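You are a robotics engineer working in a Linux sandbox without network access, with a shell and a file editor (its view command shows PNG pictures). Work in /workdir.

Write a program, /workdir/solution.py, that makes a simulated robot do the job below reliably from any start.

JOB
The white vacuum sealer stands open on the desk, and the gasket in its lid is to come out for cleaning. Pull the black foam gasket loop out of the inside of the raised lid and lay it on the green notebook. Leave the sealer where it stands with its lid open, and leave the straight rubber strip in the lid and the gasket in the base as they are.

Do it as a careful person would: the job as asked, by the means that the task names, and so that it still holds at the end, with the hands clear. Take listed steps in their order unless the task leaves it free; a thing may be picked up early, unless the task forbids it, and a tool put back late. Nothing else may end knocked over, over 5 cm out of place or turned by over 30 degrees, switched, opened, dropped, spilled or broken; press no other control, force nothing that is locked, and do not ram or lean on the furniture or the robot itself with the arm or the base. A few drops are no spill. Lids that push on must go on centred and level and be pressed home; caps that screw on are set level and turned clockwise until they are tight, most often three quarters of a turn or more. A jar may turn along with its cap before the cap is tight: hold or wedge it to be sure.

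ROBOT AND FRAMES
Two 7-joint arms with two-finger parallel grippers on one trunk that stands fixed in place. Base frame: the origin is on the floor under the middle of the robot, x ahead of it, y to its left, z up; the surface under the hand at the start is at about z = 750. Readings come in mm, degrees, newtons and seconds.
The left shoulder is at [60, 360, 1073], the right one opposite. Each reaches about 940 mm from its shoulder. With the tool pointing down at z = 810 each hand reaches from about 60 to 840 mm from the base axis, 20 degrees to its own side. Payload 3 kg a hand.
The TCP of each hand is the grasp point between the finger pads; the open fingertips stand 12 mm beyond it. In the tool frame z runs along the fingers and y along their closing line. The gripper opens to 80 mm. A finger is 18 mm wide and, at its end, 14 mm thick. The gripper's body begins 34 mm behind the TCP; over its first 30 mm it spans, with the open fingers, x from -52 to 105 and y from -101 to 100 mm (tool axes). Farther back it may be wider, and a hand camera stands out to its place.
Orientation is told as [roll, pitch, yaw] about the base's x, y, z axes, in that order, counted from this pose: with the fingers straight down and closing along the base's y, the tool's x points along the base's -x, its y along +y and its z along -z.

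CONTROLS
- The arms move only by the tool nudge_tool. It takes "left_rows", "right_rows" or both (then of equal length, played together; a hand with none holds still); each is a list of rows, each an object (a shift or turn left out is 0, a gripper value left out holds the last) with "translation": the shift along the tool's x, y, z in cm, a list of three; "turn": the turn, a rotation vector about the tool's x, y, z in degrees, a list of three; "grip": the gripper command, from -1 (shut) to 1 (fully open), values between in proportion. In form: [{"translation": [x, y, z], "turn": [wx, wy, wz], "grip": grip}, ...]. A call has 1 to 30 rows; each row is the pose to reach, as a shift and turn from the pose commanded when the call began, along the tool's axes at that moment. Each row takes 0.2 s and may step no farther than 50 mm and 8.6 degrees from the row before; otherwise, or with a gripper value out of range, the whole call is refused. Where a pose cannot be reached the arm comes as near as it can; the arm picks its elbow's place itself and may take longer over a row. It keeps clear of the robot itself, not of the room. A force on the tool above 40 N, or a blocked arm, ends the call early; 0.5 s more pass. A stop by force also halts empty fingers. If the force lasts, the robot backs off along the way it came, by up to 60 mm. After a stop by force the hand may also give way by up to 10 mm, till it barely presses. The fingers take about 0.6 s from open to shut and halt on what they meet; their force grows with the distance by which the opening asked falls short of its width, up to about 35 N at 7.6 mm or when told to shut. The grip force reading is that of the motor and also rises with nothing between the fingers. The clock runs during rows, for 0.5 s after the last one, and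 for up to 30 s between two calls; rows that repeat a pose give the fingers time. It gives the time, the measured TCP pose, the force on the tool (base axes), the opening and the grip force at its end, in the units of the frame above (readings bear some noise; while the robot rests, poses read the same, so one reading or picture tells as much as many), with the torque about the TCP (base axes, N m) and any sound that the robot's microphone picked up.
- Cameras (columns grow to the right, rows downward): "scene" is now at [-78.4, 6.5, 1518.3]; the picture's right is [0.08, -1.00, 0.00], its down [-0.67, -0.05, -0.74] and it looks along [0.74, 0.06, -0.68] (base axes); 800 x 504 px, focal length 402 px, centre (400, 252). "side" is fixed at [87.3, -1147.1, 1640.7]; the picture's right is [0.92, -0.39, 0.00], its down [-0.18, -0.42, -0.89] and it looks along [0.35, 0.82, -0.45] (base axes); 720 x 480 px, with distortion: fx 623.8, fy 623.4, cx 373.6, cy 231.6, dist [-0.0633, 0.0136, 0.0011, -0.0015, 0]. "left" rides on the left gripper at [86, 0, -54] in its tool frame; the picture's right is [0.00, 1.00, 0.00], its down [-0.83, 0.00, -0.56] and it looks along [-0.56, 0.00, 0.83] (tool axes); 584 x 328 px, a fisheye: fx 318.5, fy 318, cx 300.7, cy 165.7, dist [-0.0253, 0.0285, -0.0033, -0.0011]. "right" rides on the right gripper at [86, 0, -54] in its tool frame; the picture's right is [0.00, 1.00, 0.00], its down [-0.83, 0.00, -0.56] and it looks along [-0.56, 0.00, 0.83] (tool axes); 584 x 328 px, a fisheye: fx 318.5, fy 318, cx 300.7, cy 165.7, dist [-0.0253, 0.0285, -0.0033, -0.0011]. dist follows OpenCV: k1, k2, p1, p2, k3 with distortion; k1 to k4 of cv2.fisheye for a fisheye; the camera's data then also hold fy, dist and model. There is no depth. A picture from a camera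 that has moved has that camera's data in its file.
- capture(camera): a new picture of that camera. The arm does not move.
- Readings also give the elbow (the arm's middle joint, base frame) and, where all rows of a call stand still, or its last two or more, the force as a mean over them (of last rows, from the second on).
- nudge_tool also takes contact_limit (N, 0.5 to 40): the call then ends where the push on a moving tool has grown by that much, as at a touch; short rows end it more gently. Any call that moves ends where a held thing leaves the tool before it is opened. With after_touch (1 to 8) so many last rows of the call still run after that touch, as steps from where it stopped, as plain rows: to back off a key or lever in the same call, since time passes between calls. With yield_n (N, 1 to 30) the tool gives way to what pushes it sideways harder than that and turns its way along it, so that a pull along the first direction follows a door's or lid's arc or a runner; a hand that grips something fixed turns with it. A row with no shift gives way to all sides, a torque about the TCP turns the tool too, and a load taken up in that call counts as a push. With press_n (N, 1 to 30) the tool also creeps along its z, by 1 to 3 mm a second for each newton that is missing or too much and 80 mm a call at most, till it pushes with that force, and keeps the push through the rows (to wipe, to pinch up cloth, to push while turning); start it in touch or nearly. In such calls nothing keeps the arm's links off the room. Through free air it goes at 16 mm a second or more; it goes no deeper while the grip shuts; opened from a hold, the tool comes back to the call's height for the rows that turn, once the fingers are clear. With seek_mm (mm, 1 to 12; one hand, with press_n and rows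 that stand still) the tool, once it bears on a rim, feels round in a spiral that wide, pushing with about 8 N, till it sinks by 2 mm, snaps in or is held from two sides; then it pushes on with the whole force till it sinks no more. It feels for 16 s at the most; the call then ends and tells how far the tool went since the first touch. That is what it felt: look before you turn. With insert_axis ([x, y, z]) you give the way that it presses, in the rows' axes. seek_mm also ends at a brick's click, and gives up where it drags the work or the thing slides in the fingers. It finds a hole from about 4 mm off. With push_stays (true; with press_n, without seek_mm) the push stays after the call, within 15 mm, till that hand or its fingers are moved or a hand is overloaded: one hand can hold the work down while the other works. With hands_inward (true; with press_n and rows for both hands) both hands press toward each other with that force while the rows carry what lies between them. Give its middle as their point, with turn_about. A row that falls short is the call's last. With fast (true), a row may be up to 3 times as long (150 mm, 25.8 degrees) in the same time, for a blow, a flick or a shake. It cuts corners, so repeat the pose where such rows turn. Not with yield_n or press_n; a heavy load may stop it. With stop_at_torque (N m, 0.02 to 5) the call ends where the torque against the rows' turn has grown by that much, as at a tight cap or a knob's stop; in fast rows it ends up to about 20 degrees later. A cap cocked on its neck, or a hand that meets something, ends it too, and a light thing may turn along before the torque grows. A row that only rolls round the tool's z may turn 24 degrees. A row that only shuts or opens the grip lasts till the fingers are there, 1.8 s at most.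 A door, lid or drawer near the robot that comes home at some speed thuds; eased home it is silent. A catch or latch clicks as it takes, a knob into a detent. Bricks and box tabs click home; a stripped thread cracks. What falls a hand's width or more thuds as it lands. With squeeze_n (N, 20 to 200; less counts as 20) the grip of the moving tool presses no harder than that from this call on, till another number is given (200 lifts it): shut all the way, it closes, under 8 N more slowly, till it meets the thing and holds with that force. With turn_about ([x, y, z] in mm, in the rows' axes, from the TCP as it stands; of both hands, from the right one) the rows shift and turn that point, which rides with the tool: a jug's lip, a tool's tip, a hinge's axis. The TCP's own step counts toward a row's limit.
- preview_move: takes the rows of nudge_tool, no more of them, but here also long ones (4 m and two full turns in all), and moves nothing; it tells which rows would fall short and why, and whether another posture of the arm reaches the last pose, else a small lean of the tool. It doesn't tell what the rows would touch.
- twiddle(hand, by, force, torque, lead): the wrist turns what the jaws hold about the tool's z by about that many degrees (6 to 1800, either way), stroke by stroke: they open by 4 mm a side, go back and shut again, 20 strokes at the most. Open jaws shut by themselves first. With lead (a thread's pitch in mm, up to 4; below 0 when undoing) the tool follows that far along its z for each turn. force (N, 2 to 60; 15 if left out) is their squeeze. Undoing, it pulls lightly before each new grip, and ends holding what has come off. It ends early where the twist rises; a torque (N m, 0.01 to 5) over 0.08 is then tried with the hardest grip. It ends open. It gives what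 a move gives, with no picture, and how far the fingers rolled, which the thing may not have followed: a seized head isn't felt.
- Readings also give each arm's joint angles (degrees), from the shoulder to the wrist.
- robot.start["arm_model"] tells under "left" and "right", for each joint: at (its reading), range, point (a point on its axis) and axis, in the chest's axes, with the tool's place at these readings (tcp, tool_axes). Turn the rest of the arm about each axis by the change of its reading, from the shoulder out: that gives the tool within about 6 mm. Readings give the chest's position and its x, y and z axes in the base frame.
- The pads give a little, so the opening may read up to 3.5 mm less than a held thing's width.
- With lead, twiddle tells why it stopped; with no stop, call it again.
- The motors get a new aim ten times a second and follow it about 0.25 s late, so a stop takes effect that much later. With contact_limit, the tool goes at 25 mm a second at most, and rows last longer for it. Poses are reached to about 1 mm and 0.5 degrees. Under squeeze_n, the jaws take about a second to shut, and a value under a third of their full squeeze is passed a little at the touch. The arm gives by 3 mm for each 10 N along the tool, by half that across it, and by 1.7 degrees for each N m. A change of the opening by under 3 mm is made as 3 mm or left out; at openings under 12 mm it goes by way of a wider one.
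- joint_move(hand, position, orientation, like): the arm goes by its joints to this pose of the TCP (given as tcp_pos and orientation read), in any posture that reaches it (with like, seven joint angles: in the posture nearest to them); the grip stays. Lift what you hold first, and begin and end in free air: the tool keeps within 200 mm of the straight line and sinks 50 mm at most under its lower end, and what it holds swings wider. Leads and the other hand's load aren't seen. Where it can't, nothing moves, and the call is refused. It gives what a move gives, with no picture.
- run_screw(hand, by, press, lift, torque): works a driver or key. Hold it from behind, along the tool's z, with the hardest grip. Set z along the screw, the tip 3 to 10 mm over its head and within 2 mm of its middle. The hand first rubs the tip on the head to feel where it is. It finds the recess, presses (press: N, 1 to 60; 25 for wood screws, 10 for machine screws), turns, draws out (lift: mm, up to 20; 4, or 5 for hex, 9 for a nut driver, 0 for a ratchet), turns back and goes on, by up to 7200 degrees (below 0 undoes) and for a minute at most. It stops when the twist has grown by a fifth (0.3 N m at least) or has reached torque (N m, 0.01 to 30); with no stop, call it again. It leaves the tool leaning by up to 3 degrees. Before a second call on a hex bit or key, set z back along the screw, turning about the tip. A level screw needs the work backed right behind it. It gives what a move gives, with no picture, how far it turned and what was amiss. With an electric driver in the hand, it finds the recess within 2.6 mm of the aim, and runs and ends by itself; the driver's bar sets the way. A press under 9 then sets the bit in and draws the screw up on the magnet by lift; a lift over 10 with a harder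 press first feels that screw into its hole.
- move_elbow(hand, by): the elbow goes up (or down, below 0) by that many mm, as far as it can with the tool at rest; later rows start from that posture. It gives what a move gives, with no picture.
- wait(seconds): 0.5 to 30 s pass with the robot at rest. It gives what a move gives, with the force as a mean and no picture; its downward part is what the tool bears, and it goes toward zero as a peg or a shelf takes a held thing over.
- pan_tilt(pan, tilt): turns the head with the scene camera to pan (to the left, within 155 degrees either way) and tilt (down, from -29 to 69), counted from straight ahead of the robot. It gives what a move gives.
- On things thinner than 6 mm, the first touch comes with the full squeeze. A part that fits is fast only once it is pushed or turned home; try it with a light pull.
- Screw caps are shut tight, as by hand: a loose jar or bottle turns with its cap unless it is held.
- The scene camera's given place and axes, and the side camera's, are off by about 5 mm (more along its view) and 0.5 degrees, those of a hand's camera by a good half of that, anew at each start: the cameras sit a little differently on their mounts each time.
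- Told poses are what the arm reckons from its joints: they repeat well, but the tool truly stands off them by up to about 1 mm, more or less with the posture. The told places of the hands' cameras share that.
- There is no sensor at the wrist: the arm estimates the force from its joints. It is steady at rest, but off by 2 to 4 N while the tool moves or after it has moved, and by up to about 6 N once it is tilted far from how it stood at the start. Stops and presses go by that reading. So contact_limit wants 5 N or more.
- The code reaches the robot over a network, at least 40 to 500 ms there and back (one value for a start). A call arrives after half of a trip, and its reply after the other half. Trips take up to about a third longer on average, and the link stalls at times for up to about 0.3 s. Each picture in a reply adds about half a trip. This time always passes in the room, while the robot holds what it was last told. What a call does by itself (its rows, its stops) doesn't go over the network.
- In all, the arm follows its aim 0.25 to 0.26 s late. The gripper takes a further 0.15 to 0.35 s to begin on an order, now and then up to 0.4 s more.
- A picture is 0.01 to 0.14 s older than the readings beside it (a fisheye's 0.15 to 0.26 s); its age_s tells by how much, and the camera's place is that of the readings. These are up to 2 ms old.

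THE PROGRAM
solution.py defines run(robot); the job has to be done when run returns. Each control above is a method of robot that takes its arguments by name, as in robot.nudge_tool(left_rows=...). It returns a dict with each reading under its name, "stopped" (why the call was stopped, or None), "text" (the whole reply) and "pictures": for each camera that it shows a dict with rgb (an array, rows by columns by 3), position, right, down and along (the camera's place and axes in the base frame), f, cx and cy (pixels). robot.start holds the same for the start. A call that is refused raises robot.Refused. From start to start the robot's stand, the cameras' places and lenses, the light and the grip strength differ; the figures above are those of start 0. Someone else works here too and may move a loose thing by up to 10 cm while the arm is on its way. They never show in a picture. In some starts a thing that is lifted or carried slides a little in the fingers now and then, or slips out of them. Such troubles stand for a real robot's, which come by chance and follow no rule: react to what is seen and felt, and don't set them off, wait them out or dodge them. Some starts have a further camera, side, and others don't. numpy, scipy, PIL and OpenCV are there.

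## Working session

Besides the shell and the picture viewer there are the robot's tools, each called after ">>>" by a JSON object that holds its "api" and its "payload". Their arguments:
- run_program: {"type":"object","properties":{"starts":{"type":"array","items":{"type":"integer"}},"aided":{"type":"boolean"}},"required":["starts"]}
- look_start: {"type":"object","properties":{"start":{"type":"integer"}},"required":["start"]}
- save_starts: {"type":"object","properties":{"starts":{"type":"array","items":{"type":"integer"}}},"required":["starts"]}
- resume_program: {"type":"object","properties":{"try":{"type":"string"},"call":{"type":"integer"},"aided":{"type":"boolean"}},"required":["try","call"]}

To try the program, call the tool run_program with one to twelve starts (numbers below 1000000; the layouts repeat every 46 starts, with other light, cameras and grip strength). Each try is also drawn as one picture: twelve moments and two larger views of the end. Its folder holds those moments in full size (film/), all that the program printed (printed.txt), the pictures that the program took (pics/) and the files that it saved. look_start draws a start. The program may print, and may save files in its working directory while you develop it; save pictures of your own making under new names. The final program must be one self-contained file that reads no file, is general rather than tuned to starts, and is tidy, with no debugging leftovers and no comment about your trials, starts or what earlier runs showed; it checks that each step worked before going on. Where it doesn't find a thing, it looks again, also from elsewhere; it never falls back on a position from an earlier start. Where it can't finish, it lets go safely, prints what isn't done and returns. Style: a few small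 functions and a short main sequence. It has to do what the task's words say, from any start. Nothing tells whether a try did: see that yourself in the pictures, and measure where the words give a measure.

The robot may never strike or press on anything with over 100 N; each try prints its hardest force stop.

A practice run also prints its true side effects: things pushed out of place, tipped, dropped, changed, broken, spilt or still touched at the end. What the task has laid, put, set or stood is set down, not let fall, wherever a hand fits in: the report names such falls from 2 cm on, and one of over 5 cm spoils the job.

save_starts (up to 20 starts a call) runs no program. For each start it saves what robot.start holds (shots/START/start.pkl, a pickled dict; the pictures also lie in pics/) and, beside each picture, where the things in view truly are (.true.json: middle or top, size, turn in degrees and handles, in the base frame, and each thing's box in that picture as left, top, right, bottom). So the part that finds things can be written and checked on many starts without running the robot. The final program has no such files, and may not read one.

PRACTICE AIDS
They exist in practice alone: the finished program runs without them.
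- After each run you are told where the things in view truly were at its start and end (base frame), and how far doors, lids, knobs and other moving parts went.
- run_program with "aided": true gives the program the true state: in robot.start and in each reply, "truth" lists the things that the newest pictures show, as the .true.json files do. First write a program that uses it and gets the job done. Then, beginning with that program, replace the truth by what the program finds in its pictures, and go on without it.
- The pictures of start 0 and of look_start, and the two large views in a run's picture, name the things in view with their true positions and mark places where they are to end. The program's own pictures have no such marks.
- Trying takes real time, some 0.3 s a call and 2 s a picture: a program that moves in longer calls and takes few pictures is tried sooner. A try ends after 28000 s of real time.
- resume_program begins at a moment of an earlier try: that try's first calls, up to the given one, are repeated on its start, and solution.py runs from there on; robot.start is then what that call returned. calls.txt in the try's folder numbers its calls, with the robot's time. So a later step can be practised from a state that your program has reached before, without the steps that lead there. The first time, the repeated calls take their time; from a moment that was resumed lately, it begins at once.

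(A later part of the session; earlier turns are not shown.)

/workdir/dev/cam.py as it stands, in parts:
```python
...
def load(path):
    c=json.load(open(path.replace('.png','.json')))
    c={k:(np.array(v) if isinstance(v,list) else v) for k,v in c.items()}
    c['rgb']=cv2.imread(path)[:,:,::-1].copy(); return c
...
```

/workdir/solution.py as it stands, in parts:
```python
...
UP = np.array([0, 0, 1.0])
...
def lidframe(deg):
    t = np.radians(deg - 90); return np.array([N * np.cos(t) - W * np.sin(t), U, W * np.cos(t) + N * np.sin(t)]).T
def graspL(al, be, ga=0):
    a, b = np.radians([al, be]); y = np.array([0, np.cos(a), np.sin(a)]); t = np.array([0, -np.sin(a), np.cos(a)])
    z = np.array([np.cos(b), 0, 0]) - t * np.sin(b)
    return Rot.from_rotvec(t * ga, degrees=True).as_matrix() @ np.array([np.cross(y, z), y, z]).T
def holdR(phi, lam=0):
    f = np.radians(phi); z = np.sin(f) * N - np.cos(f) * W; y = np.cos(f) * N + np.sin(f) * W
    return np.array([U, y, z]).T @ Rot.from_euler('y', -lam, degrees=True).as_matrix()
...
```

View /tmp/v/a.png

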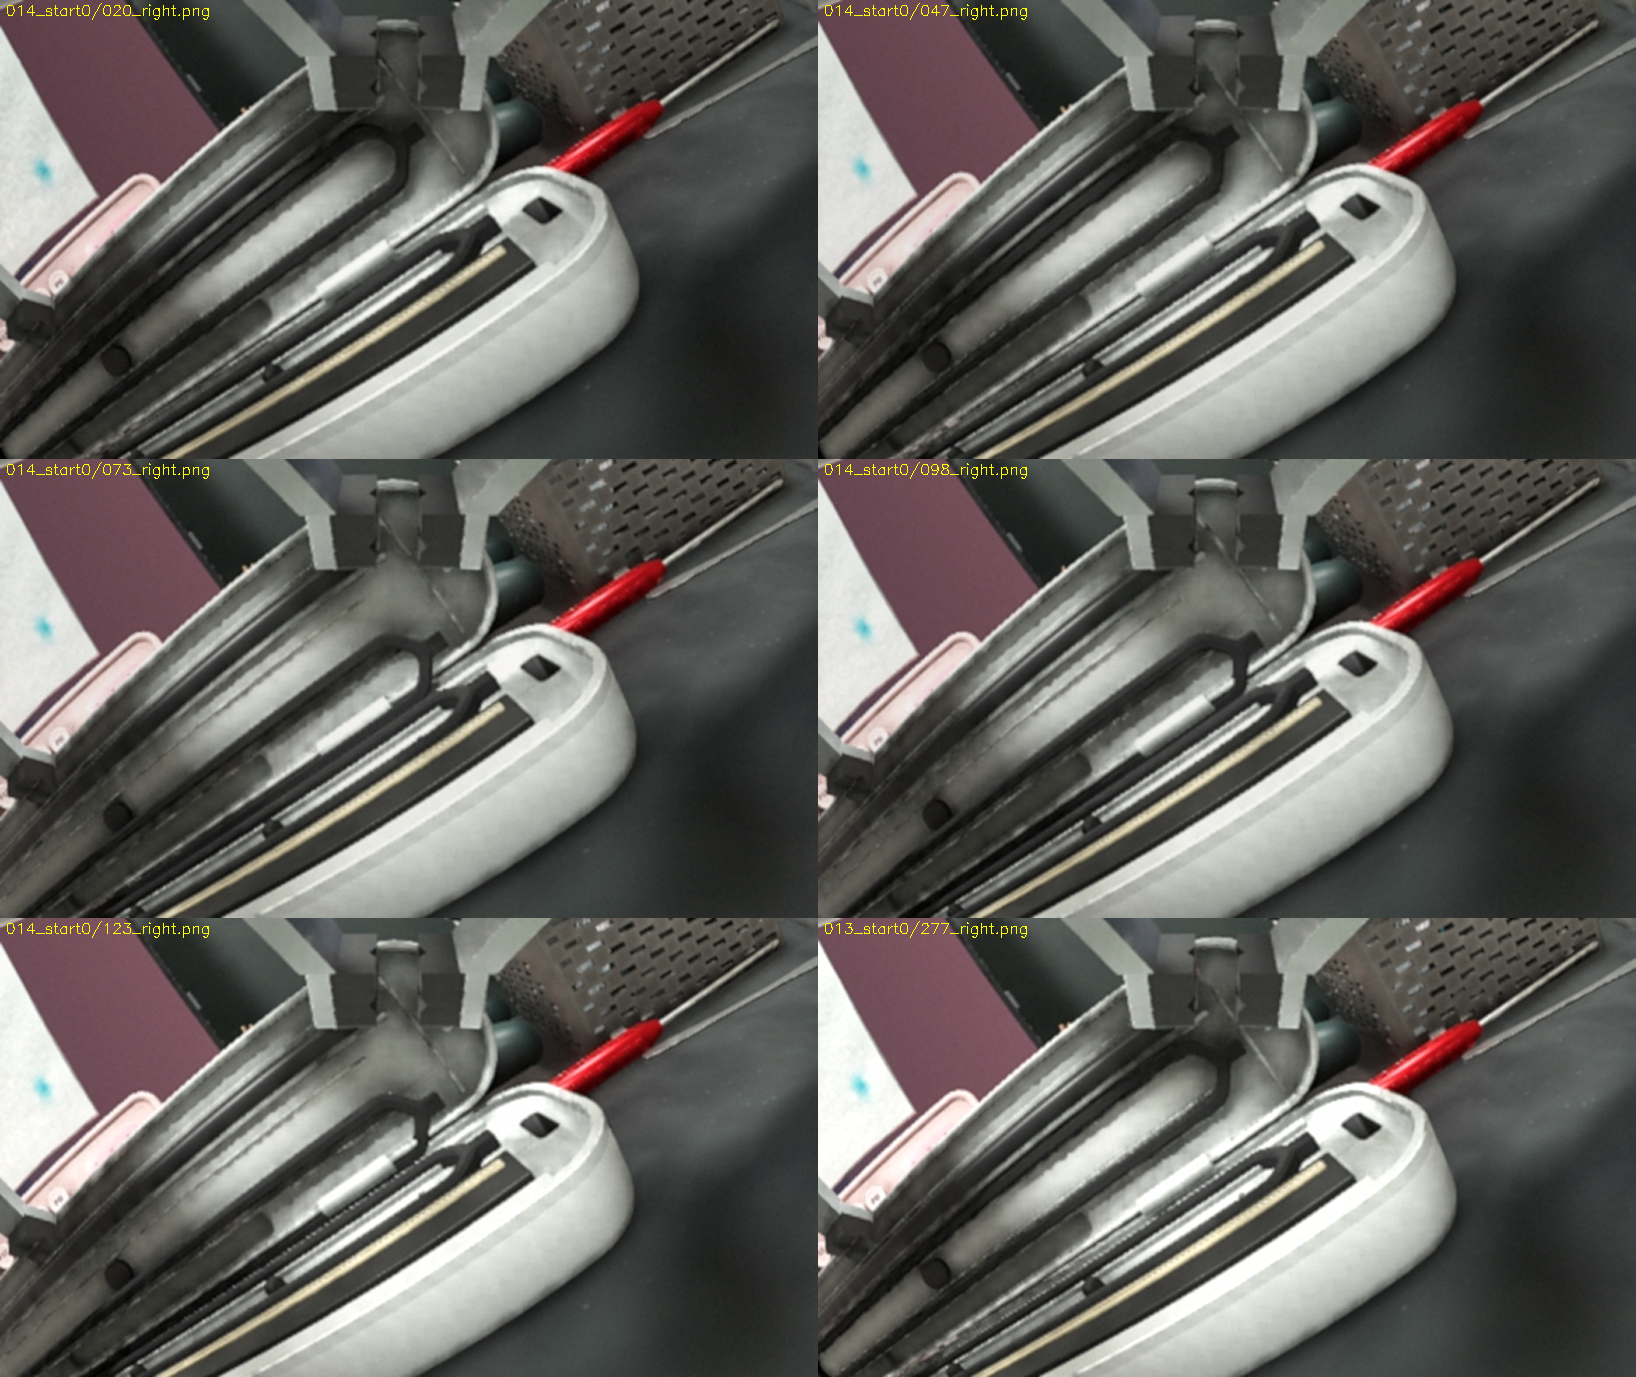

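```bash
cd /workdir && ls shots/3/pics; python - <<'EOF'
import cv2,numpy as np,sys
sys.path.insert(0,'dev'); from cam import gam
ims=[]
for s,h in ((0,'right'),(3,'left'),(7,'right'),(12,'left'),(21,'right'),(33,'right')):
    a=cv2.imread(f'shots/{s}/pics/000_{h}.png')
    a=np.hstack([a[215:328,100:225],a[215:328,375:500]])
    ims.append(cv2.resize(gam(a,0.7),None,fx=3.5,fy=3.5,interpolation=cv2.INTER_CUBIC))
cv2.imwrite('/tmp/v/a.png',np.vstack([np.hstack(ims[i:i+2]) for i in range(0,6,2)]))
EOF
```

```text
000_left.json
000_left.png
000_left.true.json
000_right.json
000_right.png
000_right.true.json
000_scene.json
000_scene.png
000_scene.true.json
000_side.json
000_side.png
000_side.true.json
```

View /tmp/v/a.png

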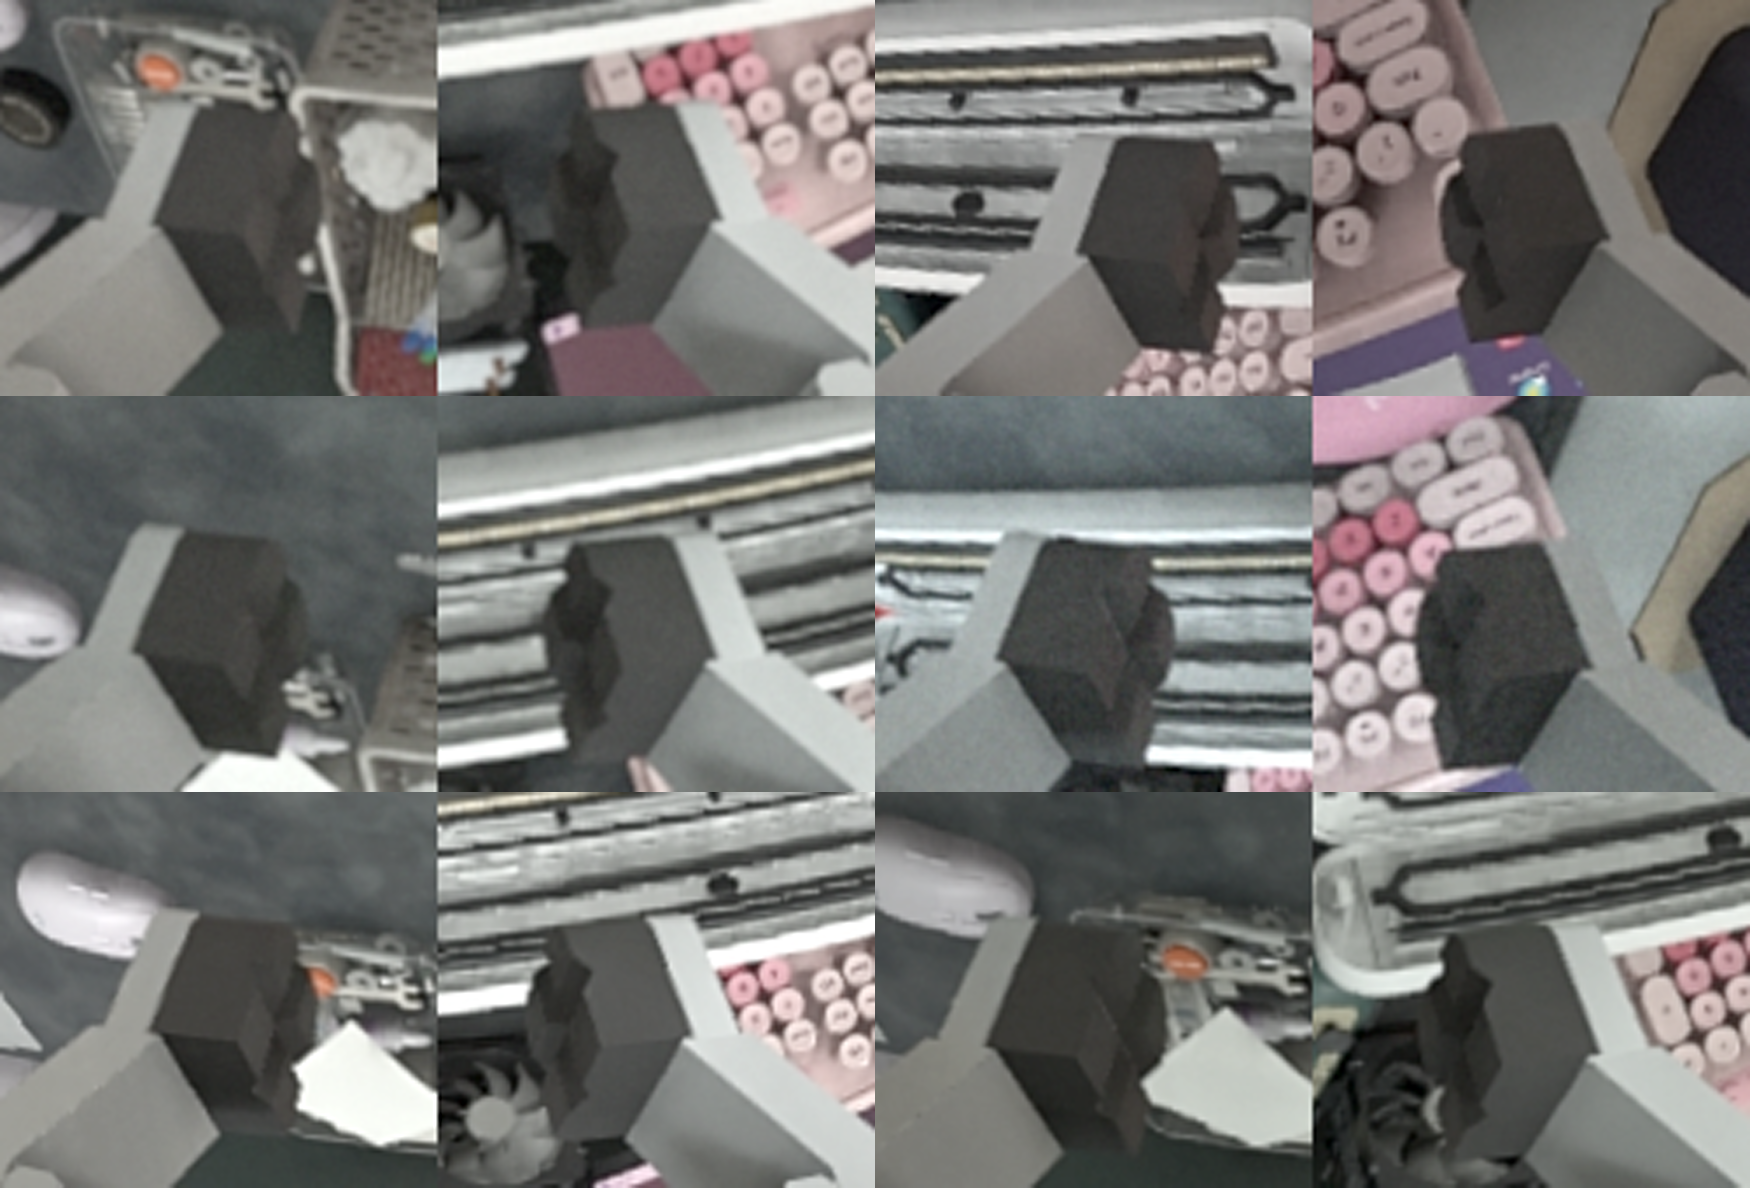

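```bash
cd /workdir && cat > dev/e10.py <<'EOF'
import numpy as np, cv2
from scipy.spatial.transform import Rotation as Rot
DOWN = np.diag([-1.0, 1.0, -1.0]); UP = np.array([0, 0, 1.0])
def rot_of(rpy): return Rot.from_euler('xyz', rpy, degrees=True).as_matrix() @ DOWN
def turn(axes, *deg): return Rot.from_euler(axes, deg if len(deg) > 1 else deg[0], degrees=True).as_matrix()
def truth(r, name):
    for x in r.get('truth', []):
        if x['name'] == name: return x
def show(r, names=('upper foam gasket','vacuum sealer','sealer lid','notebook','rubber sealing strip')):
    print('     T', [(t['name'][:8], t['centre'], t.get('yaw', t.get('now')), t.get('tilt')) for t in r.get('truth', []) if t['name'] in names])
class Arm:
    def __init__(s, robot, hand):
        s.robot, s.hand = robot, hand; s.read(robot.start); s.aim, s.R = s.p, s.Rm
    def read(s, r):
        s.r = r; s.p = np.array(r[s.hand + '_tcp_pos']); s.Rm = rot_of(r[s.hand + '_orientation']); s.gap = r[s.hand + '_finger_gap']; s.F = np.array(r[s.hand + '_ft_force'])
    def move(s, p, R=None, step=30, deg=7, gap=None, **kw):
        R = s.R if R is None else R; p = np.asarray(p, float)
        d = s.R.T @ (p - s.aim) / 10; w = Rot.from_matrix(s.R.T @ R).as_rotvec(degrees=True)
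        n = int(min(30, max(1, np.ceil(np.linalg.norm(d) * 10 / step), np.ceil(np.linalg.norm(w) / deg))))
        g = {} if gap is None else dict(grip=gap / 40 - 1)
        s.read(s.robot.nudge_tool(**{s.hand + '_rows': [dict(translation=(d * k / n).tolist(), turn=(w * k / n).tolist(), **g) for k in range(1, n + 1)]}, **kw))
        err = s.p - p
        if s.r['stopped']: s.aim, s.R = s.p, s.Rm
        elif np.linalg.norm(s.F) < 4.5: s.aim, s.R = (p + s.p) / 2, Rot.from_matrix([R, s.Rm]).mean().as_matrix()
        else: s.aim, s.R = p, R
        print(s.hand, s.r['time_s'], 'err', np.round(err, 1), 'F', s.F, 'gap', s.gap, s.r[s.hand + '_gripper_force'], 'q', np.round(s.r[s.hand + '_joint angles']), s.r['stopped'])
    def jmove(s, p, R, like):
        s.read(s.robot.joint_move(hand=s.hand, position=p.tolist(), orientation=Rot.from_matrix(R @ DOWN).as_euler('xyz', degrees=True).tolist(), like=like)); s.aim, s.R = p, R
        print('J', s.hand, np.round(s.p - p, 1), np.round(s.r[s.hand + '_joint angles']), s.r['stopped'])
    def grip(s, gap):
        s.read(s.robot.nudge_tool(**{s.hand + '_rows': [dict(grip=gap / 40 - 1)] * 3})); print('G', s.gap, s.r[s.hand + '_gripper_force'], s.F)
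    def look(s, tag):
        s.read(s.robot.wait(seconds=0.5)); r = s.robot.capture(camera=s.hand); print('LOOK', tag, s.gap, s.p.tolist(), s.r[s.hand + '_orientation']); show(r); return r
def sealer(r):
    t = truth(r, 'vacuum sealer'); yaw = t['yaw'] + 90; yaw = 7.6 if yaw == 8 else yaw
    return np.array(truth(r, 'sealer lid')['pivot']), turn('z', yaw)
EDGE = np.array([-9, 0, 12.])
def run(robot):
    L, A = Arm(robot, 'left'), Arm(robot, 'right')
    show(robot.start)
    L.move([450, 400, 1050], rot_of([0, 0, 0])); A.move([450, -400, 1050], rot_of([0, 0, 0]))
    robot.pan_tilt(pan=0, tilt=42)
    r = robot.capture(camera='scene'); show(r); o, B = sealer(r)
    H0 = turn('y', -47) @ np.array([[0, 1, 0], [1, 0, 0], [0, 0, -1.]])
    heel = np.array([0, -44, 12.])
    def hat(n, u, w): return o + B @ np.array([n, u, w]) - B @ H0 @ heel, B @ H0
    L.jmove(*hat(-130, 10, 110), like=[20, 55, 10, 78, -90, 30, 15])
    L.move(*hat(-120, 10, 100)); r = L.look('L1')
    if truth(r, 'vacuum sealer') and truth(r, 'sealer lid'): o, B = sealer(r)
    L.move(*hat(-75, 10, 30), gap=60); r = L.look('L2')
    L.move(*hat(-52.3, 10, 4), step=8); L.move(*hat(-52.3, 10, -1), step=2)
    L.read(robot.nudge_tool(left_rows=[dict()] * 10, press_n=20, push_stays=True, insert_axis=(L.R.T @ -UP).tolist()))
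    print('heel', np.round(B.T @ (L.p + L.Rm @ heel - o), 1), L.F, L.gap); L.look('L3')
    F = B @ turn('y', 10)
    G0 = turn('x', 32) @ turn('y', -48) @ DOWN
    def at(n, t=0): return o + F @ (np.array([n, -142.8, 19]) + t * turn('x', 32)[:, 2]) - F @ G0 @ EDGE, F @ G0
    def where(tag): print('  >>', tag, np.round(F.T @ (A.p + A.Rm @ EDGE - o), 1), np.round(F.T @ A.F, 1), A.gap); show(A.r, ('upper foam gasket', 'sealer lid'))
    p, R = at(-90); A.jmove(p + 90 * UP, R, like=[35, 50, -25, 95, 125, 28, -75])
    A.move(*at(-55, 35), gap=9); A.look('R1')
    A.move(*at(-25, 25)); A.look('R2')
    A.move(*at(-10, 4), step=10); A.move(*at(-3), step=4); where('pre'); A.look('R3')
    A.move(*at(5), step=2, contact_limit=6); where('in'); A.look('R4')
    A.grip(0); where('shut')
    Gc = A.Rm.T @ (o + F @ np.array([4.5, 0, 25]) - A.p); GR = A.Rm.T @ F
    for n in (3, 1, -1, -3, -6, -9, -15):
        A.move(*at(n), step=2); where(n)
    A.look('R5')
    if A.gap < 1: return
    L.aim, L.R = L.p, L.Rm
    L.move(*hat(-56, 10, 8), step=4); L.move(*hat(-130, 60, 130)); show(L.r)
    p, R = at(-110); A.move(p + 5 * UP, R, step=20); A.look('R6')
    r = robot.capture(camera='scene'); show(r)
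    book = np.array(truth(r, 'notebook')['centre']) if truth(r, 'notebook') else o + [-259, -136, -28]
    book[2] = 761
    psi = np.radians(27)
    u = np.array([np.cos(psi), np.sin(psi), 0]); R2 = np.array([-UP, u, np.cross(-UP, u)]).T @ GR.T
    def over(h): return book + UP * (3 + h) - R2 @ Gc
    A.move(over(30), R2, step=20, deg=5); A.look('R7'); show(robot.capture(camera='scene'))
    A.move(over(1), R2, step=6); A.look('R8')
    A.grip(10); A.look('R9')
    A.move(over(60), R2, step=10); A.look('R10')
    A.move(over(220) + [0, -200, 0], R2, gap=80); L.move([450, 400, 1050]); show(robot.capture(camera='scene'))
EOF
python - <<'EOF'
import sys; sys.path.insert(0,'/workdir/dev')
import e10, lib, numpy as np
B=e10.turn('z',7.6)
print(np.abs(B@e10.turn('y',-47)@np.array([[0,1,0],[1,0,0],[0,0,-1.]])-lib.holdR(47)).max())
print(np.abs(e10.turn('x',32)@e10.turn('y',-48)@e10.DOWN-lib.graspL(32,42)).max(), np.abs(B@e10.turn('y',10)-lib.lidframe(100)).max())
EOF
cp dev/e10.py solution.py
```

```text
1.1102230246251565e-16
1.1102230246251565e-16 1.1102230246251565e-16
```

>>> {"api": "run_program", "payload": {"starts": [0,1,2,3], "aided": true}}

```text
start 0: the program crashed; ended at 6 s after 4 calls; force stops 0; side effects: none; picture: runs/015_start0/film.png
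truly, at the start (base frame, mm): sealer lid middle [763.0, 18.0, 815.0], turned to 93.0 degrees (shut 0.0, open 93.0); pink mouse top button middle [581.0, 367.0, 783.0], slid to -0.0 (shut 0.0, open 1.0); function one key middle [683.0, 355.0, 861.0], slid to -0.0 (shut 0.0, open 3.0); escape key middle [662.0, 387.0, 861.0], slid to -0.0 (shut 0.0, open 3.0); function two key middle [693.0, 339.0, 861.0], slid to -0.0 (shut 0.0, open 3.0); round mouse mat middle [568.0, 317.0, 751.0], turned -90.0 degrees; function three key middle [703.0, 323.0, 861.0], slid to -0.0 (shut 0.0, open 3.0); pink mouse middle [579.0, 355.0, 769.0], turned -8.0 degrees; one key middle [668.0, 368.0, 840.0], slid to -0.0 (shut 0.0, open 3.0); two key middle [678.0, 352.0, 840.0], slid to -0.0 (shut 0.0, open 3.0); function four key middle [713.0, 307.0, 861.0], slid to -0.0 (shut 0.0, open 3.0); grave key middle [658.0, 384.0, 840.0], slid to -0.0 (shut 0.0, open 3.0); three key middle [688.0, 336.0, 840.0], slid to -0.0 (shut 0.0, open 3.0); rubber sealing strip length middle [771.0, -108.0, 829.0], turned to -0.0 degrees (shut 0.0, open 50.0); four key middle [699.0, 320.0, 840.0], slid to -0.0 (shut 0.0, open 3.0); pink mouse left button middle [570.0, 389.0, 774.0], slid to -0.0 (shut 0.0, open 1.0)
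truly, at the end (base frame, mm): sealer lid middle [763.0, 18.0, 815.0], turned to 93.0 degrees (shut 0.0, open 93.0); escape key middle [662.0, 387.0, 861.0], slid to -0.0 (shut 0.0, open 3.0); grave key middle [658.0, 384.0, 840.0], slid to -0.0 (shut 0.0, open 3.0); pink mouse left button middle [570.0, 389.0, 774.0], slid to -0.0 (shut 0.0, open 1.0); function one key middle [683.0, 355.0, 861.0], slid to -0.0 (shut 0.0, open 3.0); one key middle [668.0, 368.0, 840.0], slid to -0.0 (shut 0.0, open 3.0); tab key middle [657.0, 378.0, 822.0], slid to -0.0 (shut 0.0, open 3.0); new sealing strip length middle [500.0, -474.0, 753.0], turned to -0.0 degrees (shut 0.0, open 50.0); pink mouse right button middle [598.0, 385.0, 774.0], slid to -0.0 (shut 0.0, open 1.0); function two key middle [693.0, 339.0, 861.0], slid to -0.0 (shut 0.0, open 3.0); two key middle [678.0, 352.0, 840.0], slid to -0.0 (shut 0.0, open 3.0); pink mouse middle [579.0, 355.0, 769.0], turned -8.0 degrees; q key middle [669.0, 358.0, 822.0], slid to -0.0 (shut 0.0, open 3.0); caps lock key middle [654.0, 374.0, 803.0], slid to -0.0 (shut 0.0, open 3.0); new sealing strip length middle [500.0, -516.0, 753.0], turned to -0.0 degrees (shut 0.0, open 50.0); three key middle [688.0, 336.0, 840.0], slid to -0.0 (shut 0.0, open 3.0)
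truly, parts that move: sealer lid turns from 0 (shut) to 93 (open) degrees: 93 at the start, 93 to 93 on the way, 93 at the end; pink mouse top button slides from 0 (shut) to 1 (open) mm: -0 at the start, -0 to -0 on the way, -0 at the end; function one key slides from 0 (shut) to 3 (open) mm: -0 at the start, -0 to -0 on the way, -0 at the end; escape key slides from 0 (shut) to 3 (open) mm: -0 at the start, -0 to -0 on the way, -0 at the end; function two key slides from 0 (shut) to 3 (open) mm: -0 at the start, -0 to -0 on the way, -0 at the end; function three key slides from 0 (shut) to 3 (open) mm: -0 at the start, -0 to -0 on the way, -0 at the end; one key slides from 0 (shut) to 3 (open) mm: -0 at the start, -0 to -0 on the way, -0 at the end; two key slides from 0 (shut) to 3 (open) mm: -0 at the start, -0 to -0 on the way, -0 at the end
     T [('sealer l', [763.0, 18.0, 815.0], 93.0, None)]
left 1.9 err [0.2 0.3 0.3] F [-0.1  0.1  0.6] gap 80.2 0.2 q [  0. -26.  -6. 148.  -3.  58.  -4.] None
right 4.5 err [-0.7  0.4 -0.3] F [-0.9  1.1 -0.1] gap 80.2 0.0 q [  3. -26.  -9. 148.  -4.  58.  -2.] None
     T [('sealer l', [763.0, 18.0, 815.0], 93.0, None)]
Traceback (most recent call last):
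  File "solution.py", line 43, in run
    r = robot.capture(camera='scene'); show(r); o, B = sealer(r)
                                                       ~~~~~~^^^
  File "solution.py", line 35, in sealer
    t = truth(r, 'vacuum sealer'); yaw = t['yaw'] + 90; yaw = 7.6 if yaw == 8 else yaw
                                         ~^^^^^^^
TypeError: 'NoneType' object is not subscriptable

start 1: the program crashed; ended at 6 s after 4 calls; force stops 0; side effects: none; picture: runs/015_start1/film.png
truly, at the start (base frame, mm): sealer lid middle [813.0, -32.0, 815.0], turned to 93.0 degrees (shut 0.0, open 93.0); function four key middle [763.0, 257.0, 861.0], slid to -0.0 (shut 0.0, open 3.0); function three key middle [753.0, 273.0, 861.0], slid to -0.0 (shut 0.0, open 3.0); function two key middle [743.0, 289.0, 861.0], slid to -0.0 (shut 0.0, open 3.0); function five key middle [778.0, 233.0, 861.0], slid to -0.0 (shut 0.0, open 3.0); function one key middle [732.0, 305.0, 861.0], slid to -0.0 (shut 0.0, open 3.0); function six key middle [788.0, 217.0, 861.0], slid to -0.0 (shut 0.0, open 3.0); five key middle [759.0, 254.0, 840.0], slid to -0.0 (shut 0.0, open 3.0); four key middle [749.0, 270.0, 840.0], slid to -0.0 (shut 0.0, open 3.0); six key middle [769.0, 238.0, 840.0], slid to -0.0 (shut 0.0, open 3.0); three key middle [738.0, 286.0, 840.0], slid to -0.0 (shut 0.0, open 3.0); function seven key middle [799.0, 200.0, 861.0], slid to -0.0 (shut 0.0, open 3.0); seven key middle [779.0, 222.0, 840.0], slid to -0.0 (shut 0.0, open 3.0); two key middle [728.0, 302.0, 840.0], slid to -0.0 (shut 0.0, open 3.0); escape key middle [712.0, 337.0, 861.0], slid to -0.0 (shut 0.0, open 3.0); eight key middle [789.0, 206.0, 840.0], slid to -0.0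 (shut 0.0, open 3.0)
truly, at the end (base frame, mm): sealer lid middle [813.0, -32.0, 815.0], turned to 93.0 degrees (shut 0.0, open 93.0); pink mouse front side button middle [601.0, 319.0, 771.0], slid to -0.0 (shut 0.0, open 1.0); escape key middle [712.0, 337.0, 861.0], slid to -0.0 (shut 0.0, open 3.0); pink mouse rear side button middle [599.0, 304.0, 772.0], slid to -0.0 (shut 0.0, open 1.0); pink mouse left button middle [620.0, 339.0, 774.0], slid to -0.0 (shut 0.0, open 1.0); pink mouse top button middle [631.0, 317.0, 783.0], slid to -0.0 (shut 0.0, open 1.0); new sealing strip length middle [550.0, -524.0, 753.0], turned to -0.0 degrees (shut 0.0, open 50.0); pink mouse wheel middle [634.0, 341.0, 772.0], turned to 0.0 degrees (shut 0.0, open 360.0); grave key middle [708.0, 334.0, 840.0], slid to -0.0 (shut 0.0, open 3.0); pink mouse right button middle [648.0, 335.0, 774.0], slid to -0.0 (shut 0.0, open 1.0); one key middle [718.0, 318.0, 840.0], slid to -0.0 (shut 0.0, open 3.0); pink mouse middle [629.0, 305.0, 769.0], turned -8.0 degrees; tab key middle [707.0, 328.0, 822.0], slid to -0.0 (shut 0.0, open 3.0); function one key middle [732.0, 305.0, 861.0], slid to -0.0 (shut 0.0, open 3.0); new sealing strip length middle [550.0, -566.0, 753.0], turned to -0.0 degrees (shut 0.0, open 50.0); two key middle [728.0, 302.0, 840.0], slid to -0.0 (shut 0.0, open 3.0)
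truly, parts that move: sealer lid turns from 0 (shut) to 93 (open) degrees: 93 at the start, 93 to 93 on the way, 93 at the end; function four key slides from 0 (shut) to 3 (open) mm: -0 at the start, -0 to -0 on the way, -0 at the end; function three key slides from 0 (shut) to 3 (open) mm: -0 at the start, -0 to -0 on the way, -0 at the end; function two key slides from 0 (shut) to 3 (open) mm: -0 at the start, -0 to -0 on the way, -0 at the end; function five key slides from 0 (shut) to 3 (open) mm: -0 at the start, -0 to -0 on the way, -0 at the end; function one key slides from 0 (shut) to 3 (open) mm: -0 at the start, -0 to -0 on the way, -0 at the end; function six key slides from 0 (shut) to 3 (open) mm: -0 at the start, -0 to -0 on the way, -0 at the end; five key slides from 0 (shut) to 3 (open) mm: -0 at the start, -0 to -0 on the way, -0 at the end
     T [('sealer l', [813.0, -32.0, 815.0], 93.0, None)]
left 2.6 err [-0.5  0.2 -0.1] F [0.  0.5 0.5] gap 80.0 0.0 q [  3. -26.  -9. 148.  -4.  58.  -2.] None
right 4.4 err [ 0.2  0.1 -0.2] F [1.4 0.4 0.7] gap 80.0 0.1 q [ -0. -26.  -5. 148.  -2.  58.  -4.] None
     T [('sealer l', [813.0, -32.0, 815.0], 93.0, None)]
Traceback (most recent call last):
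  File "solution.py", line 43, in run
    r = robot.capture(camera='scene'); show(r); o, B = sealer(r)
                                                       ~~~~~~^^^
  File "solution.py", line 35, in sealer
    t = truth(r, 'vacuum sealer'); yaw = t['yaw'] + 90; yaw = 7.6 if yaw == 8 else yaw
                                         ~^^^^^^^
TypeError: 'NoneType' object is not subscriptable

start 2: the program crashed; ended at 7 s after 4 calls; force stops 0; side effects: none; picture: runs/015_start2/film.png
truly, at the start (base frame, mm): sealer lid middle [813.0, 68.0, 815.0], turned to 93.0 degrees (shut 0.0, open 93.0); notebook middle [540.0, -70.0, 756.0], turned -90.0 degrees; function two key middle [743.0, 389.0, 861.0], slid to -0.0 (shut 0.0, open 3.0); function one key middle [733.0, 405.0, 861.0], slid to -0.0 (shut 0.0, open 3.0); function three key middle [753.0, 373.0, 861.0], slid to -0.0 (shut 0.0, open 3.0); function four key middle [763.0, 357.0, 861.0], slid to -0.0 (shut 0.0, open 3.0); escape key middle [712.0, 437.0, 861.0], slid to -0.0 (shut 0.0, open 3.0); function five key middle [778.0, 333.0, 861.0], slid to -0.0 (shut 0.0, open 3.0); three key middle [738.0, 386.0, 840.0], slid to -0.0 (shut 0.0, open 3.0); two key middle [728.0, 402.0, 840.0], slid to -0.0 (shut 0.0, open 3.0); four key middle [749.0, 370.0, 840.0], slid to -0.0 (shut 0.0, open 3.0); one key middle [718.0, 418.0, 840.0], slid to -0.0 (shut 0.0, open 3.0); five key middle [759.0, 354.0, 840.0], slid to -0.0 (shut 0.0, open 3.0); function six key middle [788.0, 317.0, 861.0], slid to -0.0 (shut 0.0, open 3.0); grave key middle [708.0, 434.0, 840.0], slid to -0.0 (shut 0.0, open 3.0); six key middle [769.0, 338.0, 840.0], slid to -0.0 (shut 0.0, open 3.0)
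truly, at the end (base frame, mm): sealer lid middle [813.0, 68.0, 815.0], turned to 93.0 degrees (shut 0.0, open 93.0); new sealing strip length middle [550.0, -424.0, 753.0], turned to -0.0 degrees (shut 0.0, open 50.0); new sealing strip length middle [550.0, -466.0, 753.0], turned to -0.0 degrees (shut 0.0, open 50.0); escape key middle [712.0, 437.0, 861.0], slid to -0.0 (shut 0.0, open 3.0); pink mouse left button middle [620.0, 439.0, 774.0], slid to -0.0 (shut 0.0, open 1.0); new sealing strip length middle [550.0, -508.0, 753.0], turned to 0.0 degrees (shut 0.0, open 50.0); grave key middle [708.0, 434.0, 840.0], slid to -0.0 (shut 0.0, open 3.0); pink mouse middle [629.0, 405.0, 769.0], turned -8.0 degrees; function one key middle [733.0, 405.0, 861.0], slid to -0.0 (shut 0.0, open 3.0); steel screw dish middle [612.0, -465.0, 760.0], turned -90.0 degrees; one key middle [718.0, 418.0, 840.0], slid to -0.0 (shut 0.0, open 3.0); pink mouse right button middle [648.0, 435.0, 774.0], slid to -0.0 (shut 0.0, open 1.0); round mouse mat middle [618.0, 367.0, 751.0], turned -90.0 degrees; tab key middle [707.0, 428.0, 822.0], slid to -0.0 (shut 0.0, open 3.0); new sealing strip middle [550.0, -550.0, 754.0], turned -90.0 degrees; two key middle [728.0, 402.0, 840.0], slid to -0.0 (shut 0.0, open 3.0)
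truly, parts that move: sealer lid turns from 0 (shut) to 93 (open) degrees: 93 at the start, 93 to 93 on the way, 93 at the end; function two key slides from 0 (shut) to 3 (open) mm: -0 at the start, -0 to -0 on the way, -0 at the end; function one key slides from 0 (shut) to 3 (open) mm: -0 at the start, -0 to -0 on the way, -0 at the end; function three key slides from 0 (shut) to 3 (open) mm: -0 at the start, -0 to -0 on the way, -0 at the end; function four key slides from 0 (shut) to 3 (open) mm: -0 at the start, -0 to -0 on the way, -0 at the end; escape key slides from 0 (shut) to 3 (open) mm: -0 at the start, -0 to -0 on the way, -0 at the end; function five key slides from 0 (shut) to 3 (open) mm: -0 at the start, -0 to -0 on the way, -0 at the end; three key slides from 0 (shut) to 3 (open) mm: -0 at the start, -0 to -0 on the way, -0 at the end
     T [('sealer l', [813.0, 68.0, 815.0], 93.0, None), ('notebook', [540.0, -70.0, 756.0], -90.0, 0)]
left 2.0 err [-0.6  0.7 -0.3] F [ 2.1 -0.1 -0.7] gap 80.0 0.1 q [ -1. -26.  -5. 149.  -2.  58.  -4.] None
right 4.7 err [-0.2  0.3  0. ] F [ 0.3  2.2 -1.2] gap 80.0 0.0 q [  4. -26. -10. 148.  -5.  58.  -2.] None
     T [('sealer l', [813.0, 68.0, 815.0], 93.0, None)]
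Traceback (most recent call last):
  File "solution.py", line 43, in run
    r = robot.capture(camera='scene'); show(r); o, B = sealer(r)
                                                       ~~~~~~^^^
  File "solution.py", line 35, in sealer
    t = truth(r, 'vacuum sealer'); yaw = t['yaw'] + 90; yaw = 7.6 if yaw == 8 else yaw
                                         ~^^^^^^^
TypeError: 'NoneType' object is not subscriptable

start 3: the program crashed; ended at 6 s after 4 calls; force stops 0; side effects: none; picture: runs/015_start3/film.png
truly, at the start (base frame, mm): sealer lid middle [863.0, 18.0, 815.0], turned to 93.0 degrees (shut 0.0, open 93.0); escape key middle [762.0, 387.0, 861.0], slid to -0.0 (shut 0.0, open 3.0); function one key middle [783.0, 355.0, 861.0], slid to -0.0 (shut 0.0, open 3.0); function two key middle [793.0, 339.0, 861.0], slid to -0.0 (shut 0.0, open 3.0); one key middle [768.0, 368.0, 840.0], slid to -0.0 (shut 0.0, open 3.0); grave key middle [758.0, 384.0, 840.0], slid to -0.0 (shut 0.0, open 3.0); function three key middle [803.0, 323.0, 861.0], slid to -0.0 (shut 0.0, open 3.0); two key middle [778.0, 352.0, 840.0], slid to -0.0 (shut 0.0, open 3.0); three key middle [788.0, 336.0, 840.0], slid to -0.0 (shut 0.0, open 3.0); pink mouse middle [679.0, 355.0, 769.0], turned -8.0 degrees; round mouse mat middle [668.0, 317.0, 751.0], turned -90.0 degrees; function four key middle [813.0, 307.0, 861.0], slid to -0.0 (shut 0.0, open 3.0); four key middle [799.0, 320.0, 840.0], slid to -0.0 (shut 0.0, open 3.0); tab key middle [757.0, 378.0, 822.0], slid to -0.0 (shut 0.0, open 3.0); q key middle [769.0, 358.0, 822.0], slid to -0.0 (shut 0.0, open 3.0); pink mouse left button middle [670.0, 389.0, 774.0], slid to -0.0 (shut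 0.0, open 1.0)
truly, at the end (base frame, mm): sealer lid middle [863.0, 18.0, 815.0], turned to 93.0 degrees (shut 0.0, open 93.0); new sealing strip length middle [600.0, -474.0, 753.0], turned to -0.0 degrees (shut 0.0, open 50.0); new sealing strip length middle [600.0, -516.0, 753.0], turned to -0.0 degrees (shut 0.0, open 50.0); pink mouse left button middle [670.0, 389.0, 774.0], slid to -0.0 (shut 0.0, open 1.0); pink mouse wheel middle [684.0, 391.0, 772.0], turned to 0.0 degrees (shut 0.0, open 360.0); escape key middle [762.0, 387.0, 861.0], slid to -0.0 (shut 0.0, open 3.0); new sealing strip length middle [600.0, -558.0, 753.0], turned to 0.0 degrees (shut 0.0, open 50.0); pink mouse middle [679.0, 355.0, 769.0], turned -8.0 degrees; pink mouse right button middle [698.0, 385.0, 774.0], slid to -0.0 (shut 0.0, open 1.0); grave key middle [758.0, 384.0, 840.0], slid to -0.0 (shut 0.0, open 3.0); round mouse mat middle [668.0, 317.0, 751.0], turned -90.0 degrees; steel screw dish middle [662.0, -515.0, 760.0], turned -90.0 degrees; one key middle [768.0, 368.0, 840.0], slid to -0.0 (shut 0.0, open 3.0); tab key middle [757.0, 378.0, 822.0], slid to -0.0 (shut 0.0, open 3.0); function one key middle [783.0, 355.0, 861.0], slid to -0.0 (shut 0.0, open 3.0); new sealing strip middle [600.0, -600.0, 754.0], turned -90.0 degrees
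truly, parts that move: sealer lid turns from 0 (shut) to 93 (open) degrees: 93 at the start, 93 to 93 on the way, 93 at the end; escape key slides from 0 (shut) to 3 (open) mm: -0 at the start, -0 to -0 on the way, -0 at the end; function one key slides from 0 (shut) to 3 (open) mm: -0 at the start, -0 to -0 on the way, -0 at the end; function two key slides from 0 (shut) to 3 (open) mm: -0 at the start, -0 to -0 on the way, -0 at the end; one key slides from 0 (shut) to 3 (open) mm: -0 at the start, -0 to -0 on the way, -0 at the end; grave key slides from 0 (shut) to 3 (open) mm: -0 at the start, -0 to -0 on the way, -0 at the end; function three key slides from 0 (shut) to 3 (open) mm: -0 at the start, -0 to -0 on the way, -0 at the end; two key slides from 0 (shut) to 3 (open) mm: -0 at the start, -0 to -0 on the way, -0 at the end
     T [('sealer l', [863.0, 18.0, 815.0], 93.0, None)]
left 2.0 err [-0.6 -0.3  0. ] F [-2.1 -1.9 -0.7] gap 79.9 0.0 q [ -2. -26.  -3. 149.  -2.  58.  -4.] None
right 4.2 err [0.  0.1 0. ] F [0.  0.8 2.7] gap 79.9 0.0 q [  3. -26.  -8. 148.  -4.  58.  -2.] None
     T [('sealer l', [863.0, 18.0, 815.0], 93.0, None)]
Traceback (most recent call last):
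  File "solution.py", line 43, in run
    r = robot.capture(camera='scene'); show(r); o, B = sealer(r)
                                                       ~~~~~~^^^
  File "solution.py", line 35, in sealer
    t = truth(r, 'vacuum sealer'); yaw = t['yaw'] + 90; yaw = 7.6 if yaw == 8 else yaw
                                         ~^^^^^^^
TypeError: 'NoneType' object is not subscriptable
```

```bash
cd /workdir && python - <<'EOF'
s=open('dev/e10.py').read()
s=s.replace("DOWN = np.diag","LOG = open('log.txt', 'w', buffering=1)\nimport builtins\ndef print(*a): builtins.print(*a, file=LOG)\nDOWN = np.diag",1)
s=s.replace("""    t = truth(r, 'vacuum sealer'); yaw = t['yaw'] + 90; yaw = 7.6 if yaw == 8 else yaw
    return np.array(truth(r, 'sealer lid')['pivot']), turn('z', yaw)""","""    t = truth(r, 'sealer lid'); print(t); a = np.array(t['axis']); a = a * np.sign(a[1]); yaw = np.degrees(np.arctan2(-a[0], a[1])); yaw = 7.6 if abs(yaw - 7.6) < 0.4 else yaw
    return np.array(t['pivot']), turn('z', yaw)""")
s=s.replace("if truth(r, 'vacuum sealer') and truth(r, 'sealer lid')","if truth(r, 'sealer lid')")
open('dev/e10.py','w').write(s)
import json
print([t for t in json.load(open('shots/3/pics/000_scene.true.json')) if t['name']=='sealer lid'] if isinstance(json.load(open('shots/3/pics/000_scene.true.json')),list) else str(json.load(open('shots/3/pics/000_scene.true.json')))[:900])
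EOF
cp dev/e10.py solution.py
```

```text
{'time_s': 0.0, 'things': [{'name': 'sealer lid', 'centre': [863.0, 18.0, 815.0], 'handles': [[862.0, 17.0, 846.0]], 'moves': 'turns', 'axis': [-0.13, 0.99, 0.0], 'pivot': [849.0, 16.0, 784.0], 'now': 93.0, 'shut_open': [0.0, 93.0], 'box': [334, 205, 436, 232]}, {'name': 'escape key', 'centre': [762.0, 387.0, 861.0], 'moves': 'slides', 'axis': [0.82, 0.52, -0.23], 'now': -0.0, 'shut_open': [0.0, 3.0]}, {'name': 'function one key', 'centre': [783.0, 355.0, 861.0], 'moves': 'slides', 'axis': [0.82, 0.52, -0.23], 'now': -0.0, 'shut_open': [0.0, 3.0]}, {'name': 'function two key', 'centre': [793.0, 339.0, 861.0], 'moves': 'slides', 'axis': [0.82, 0.52, -0.23], 'now': -0.0, 'shut_open': [0.0, 3.0]}, {'name': 'one key', 'centre': [768.0, 368.0, 840.0], 'moves': 'slides', 'axis': [0.82, 0.52, -0.23], 'now': -0.0, 'shut_open': [0.0, 3.0]}, {'name': 'grave key', 'centre': [758.0, 384.0, 840.0], '
```

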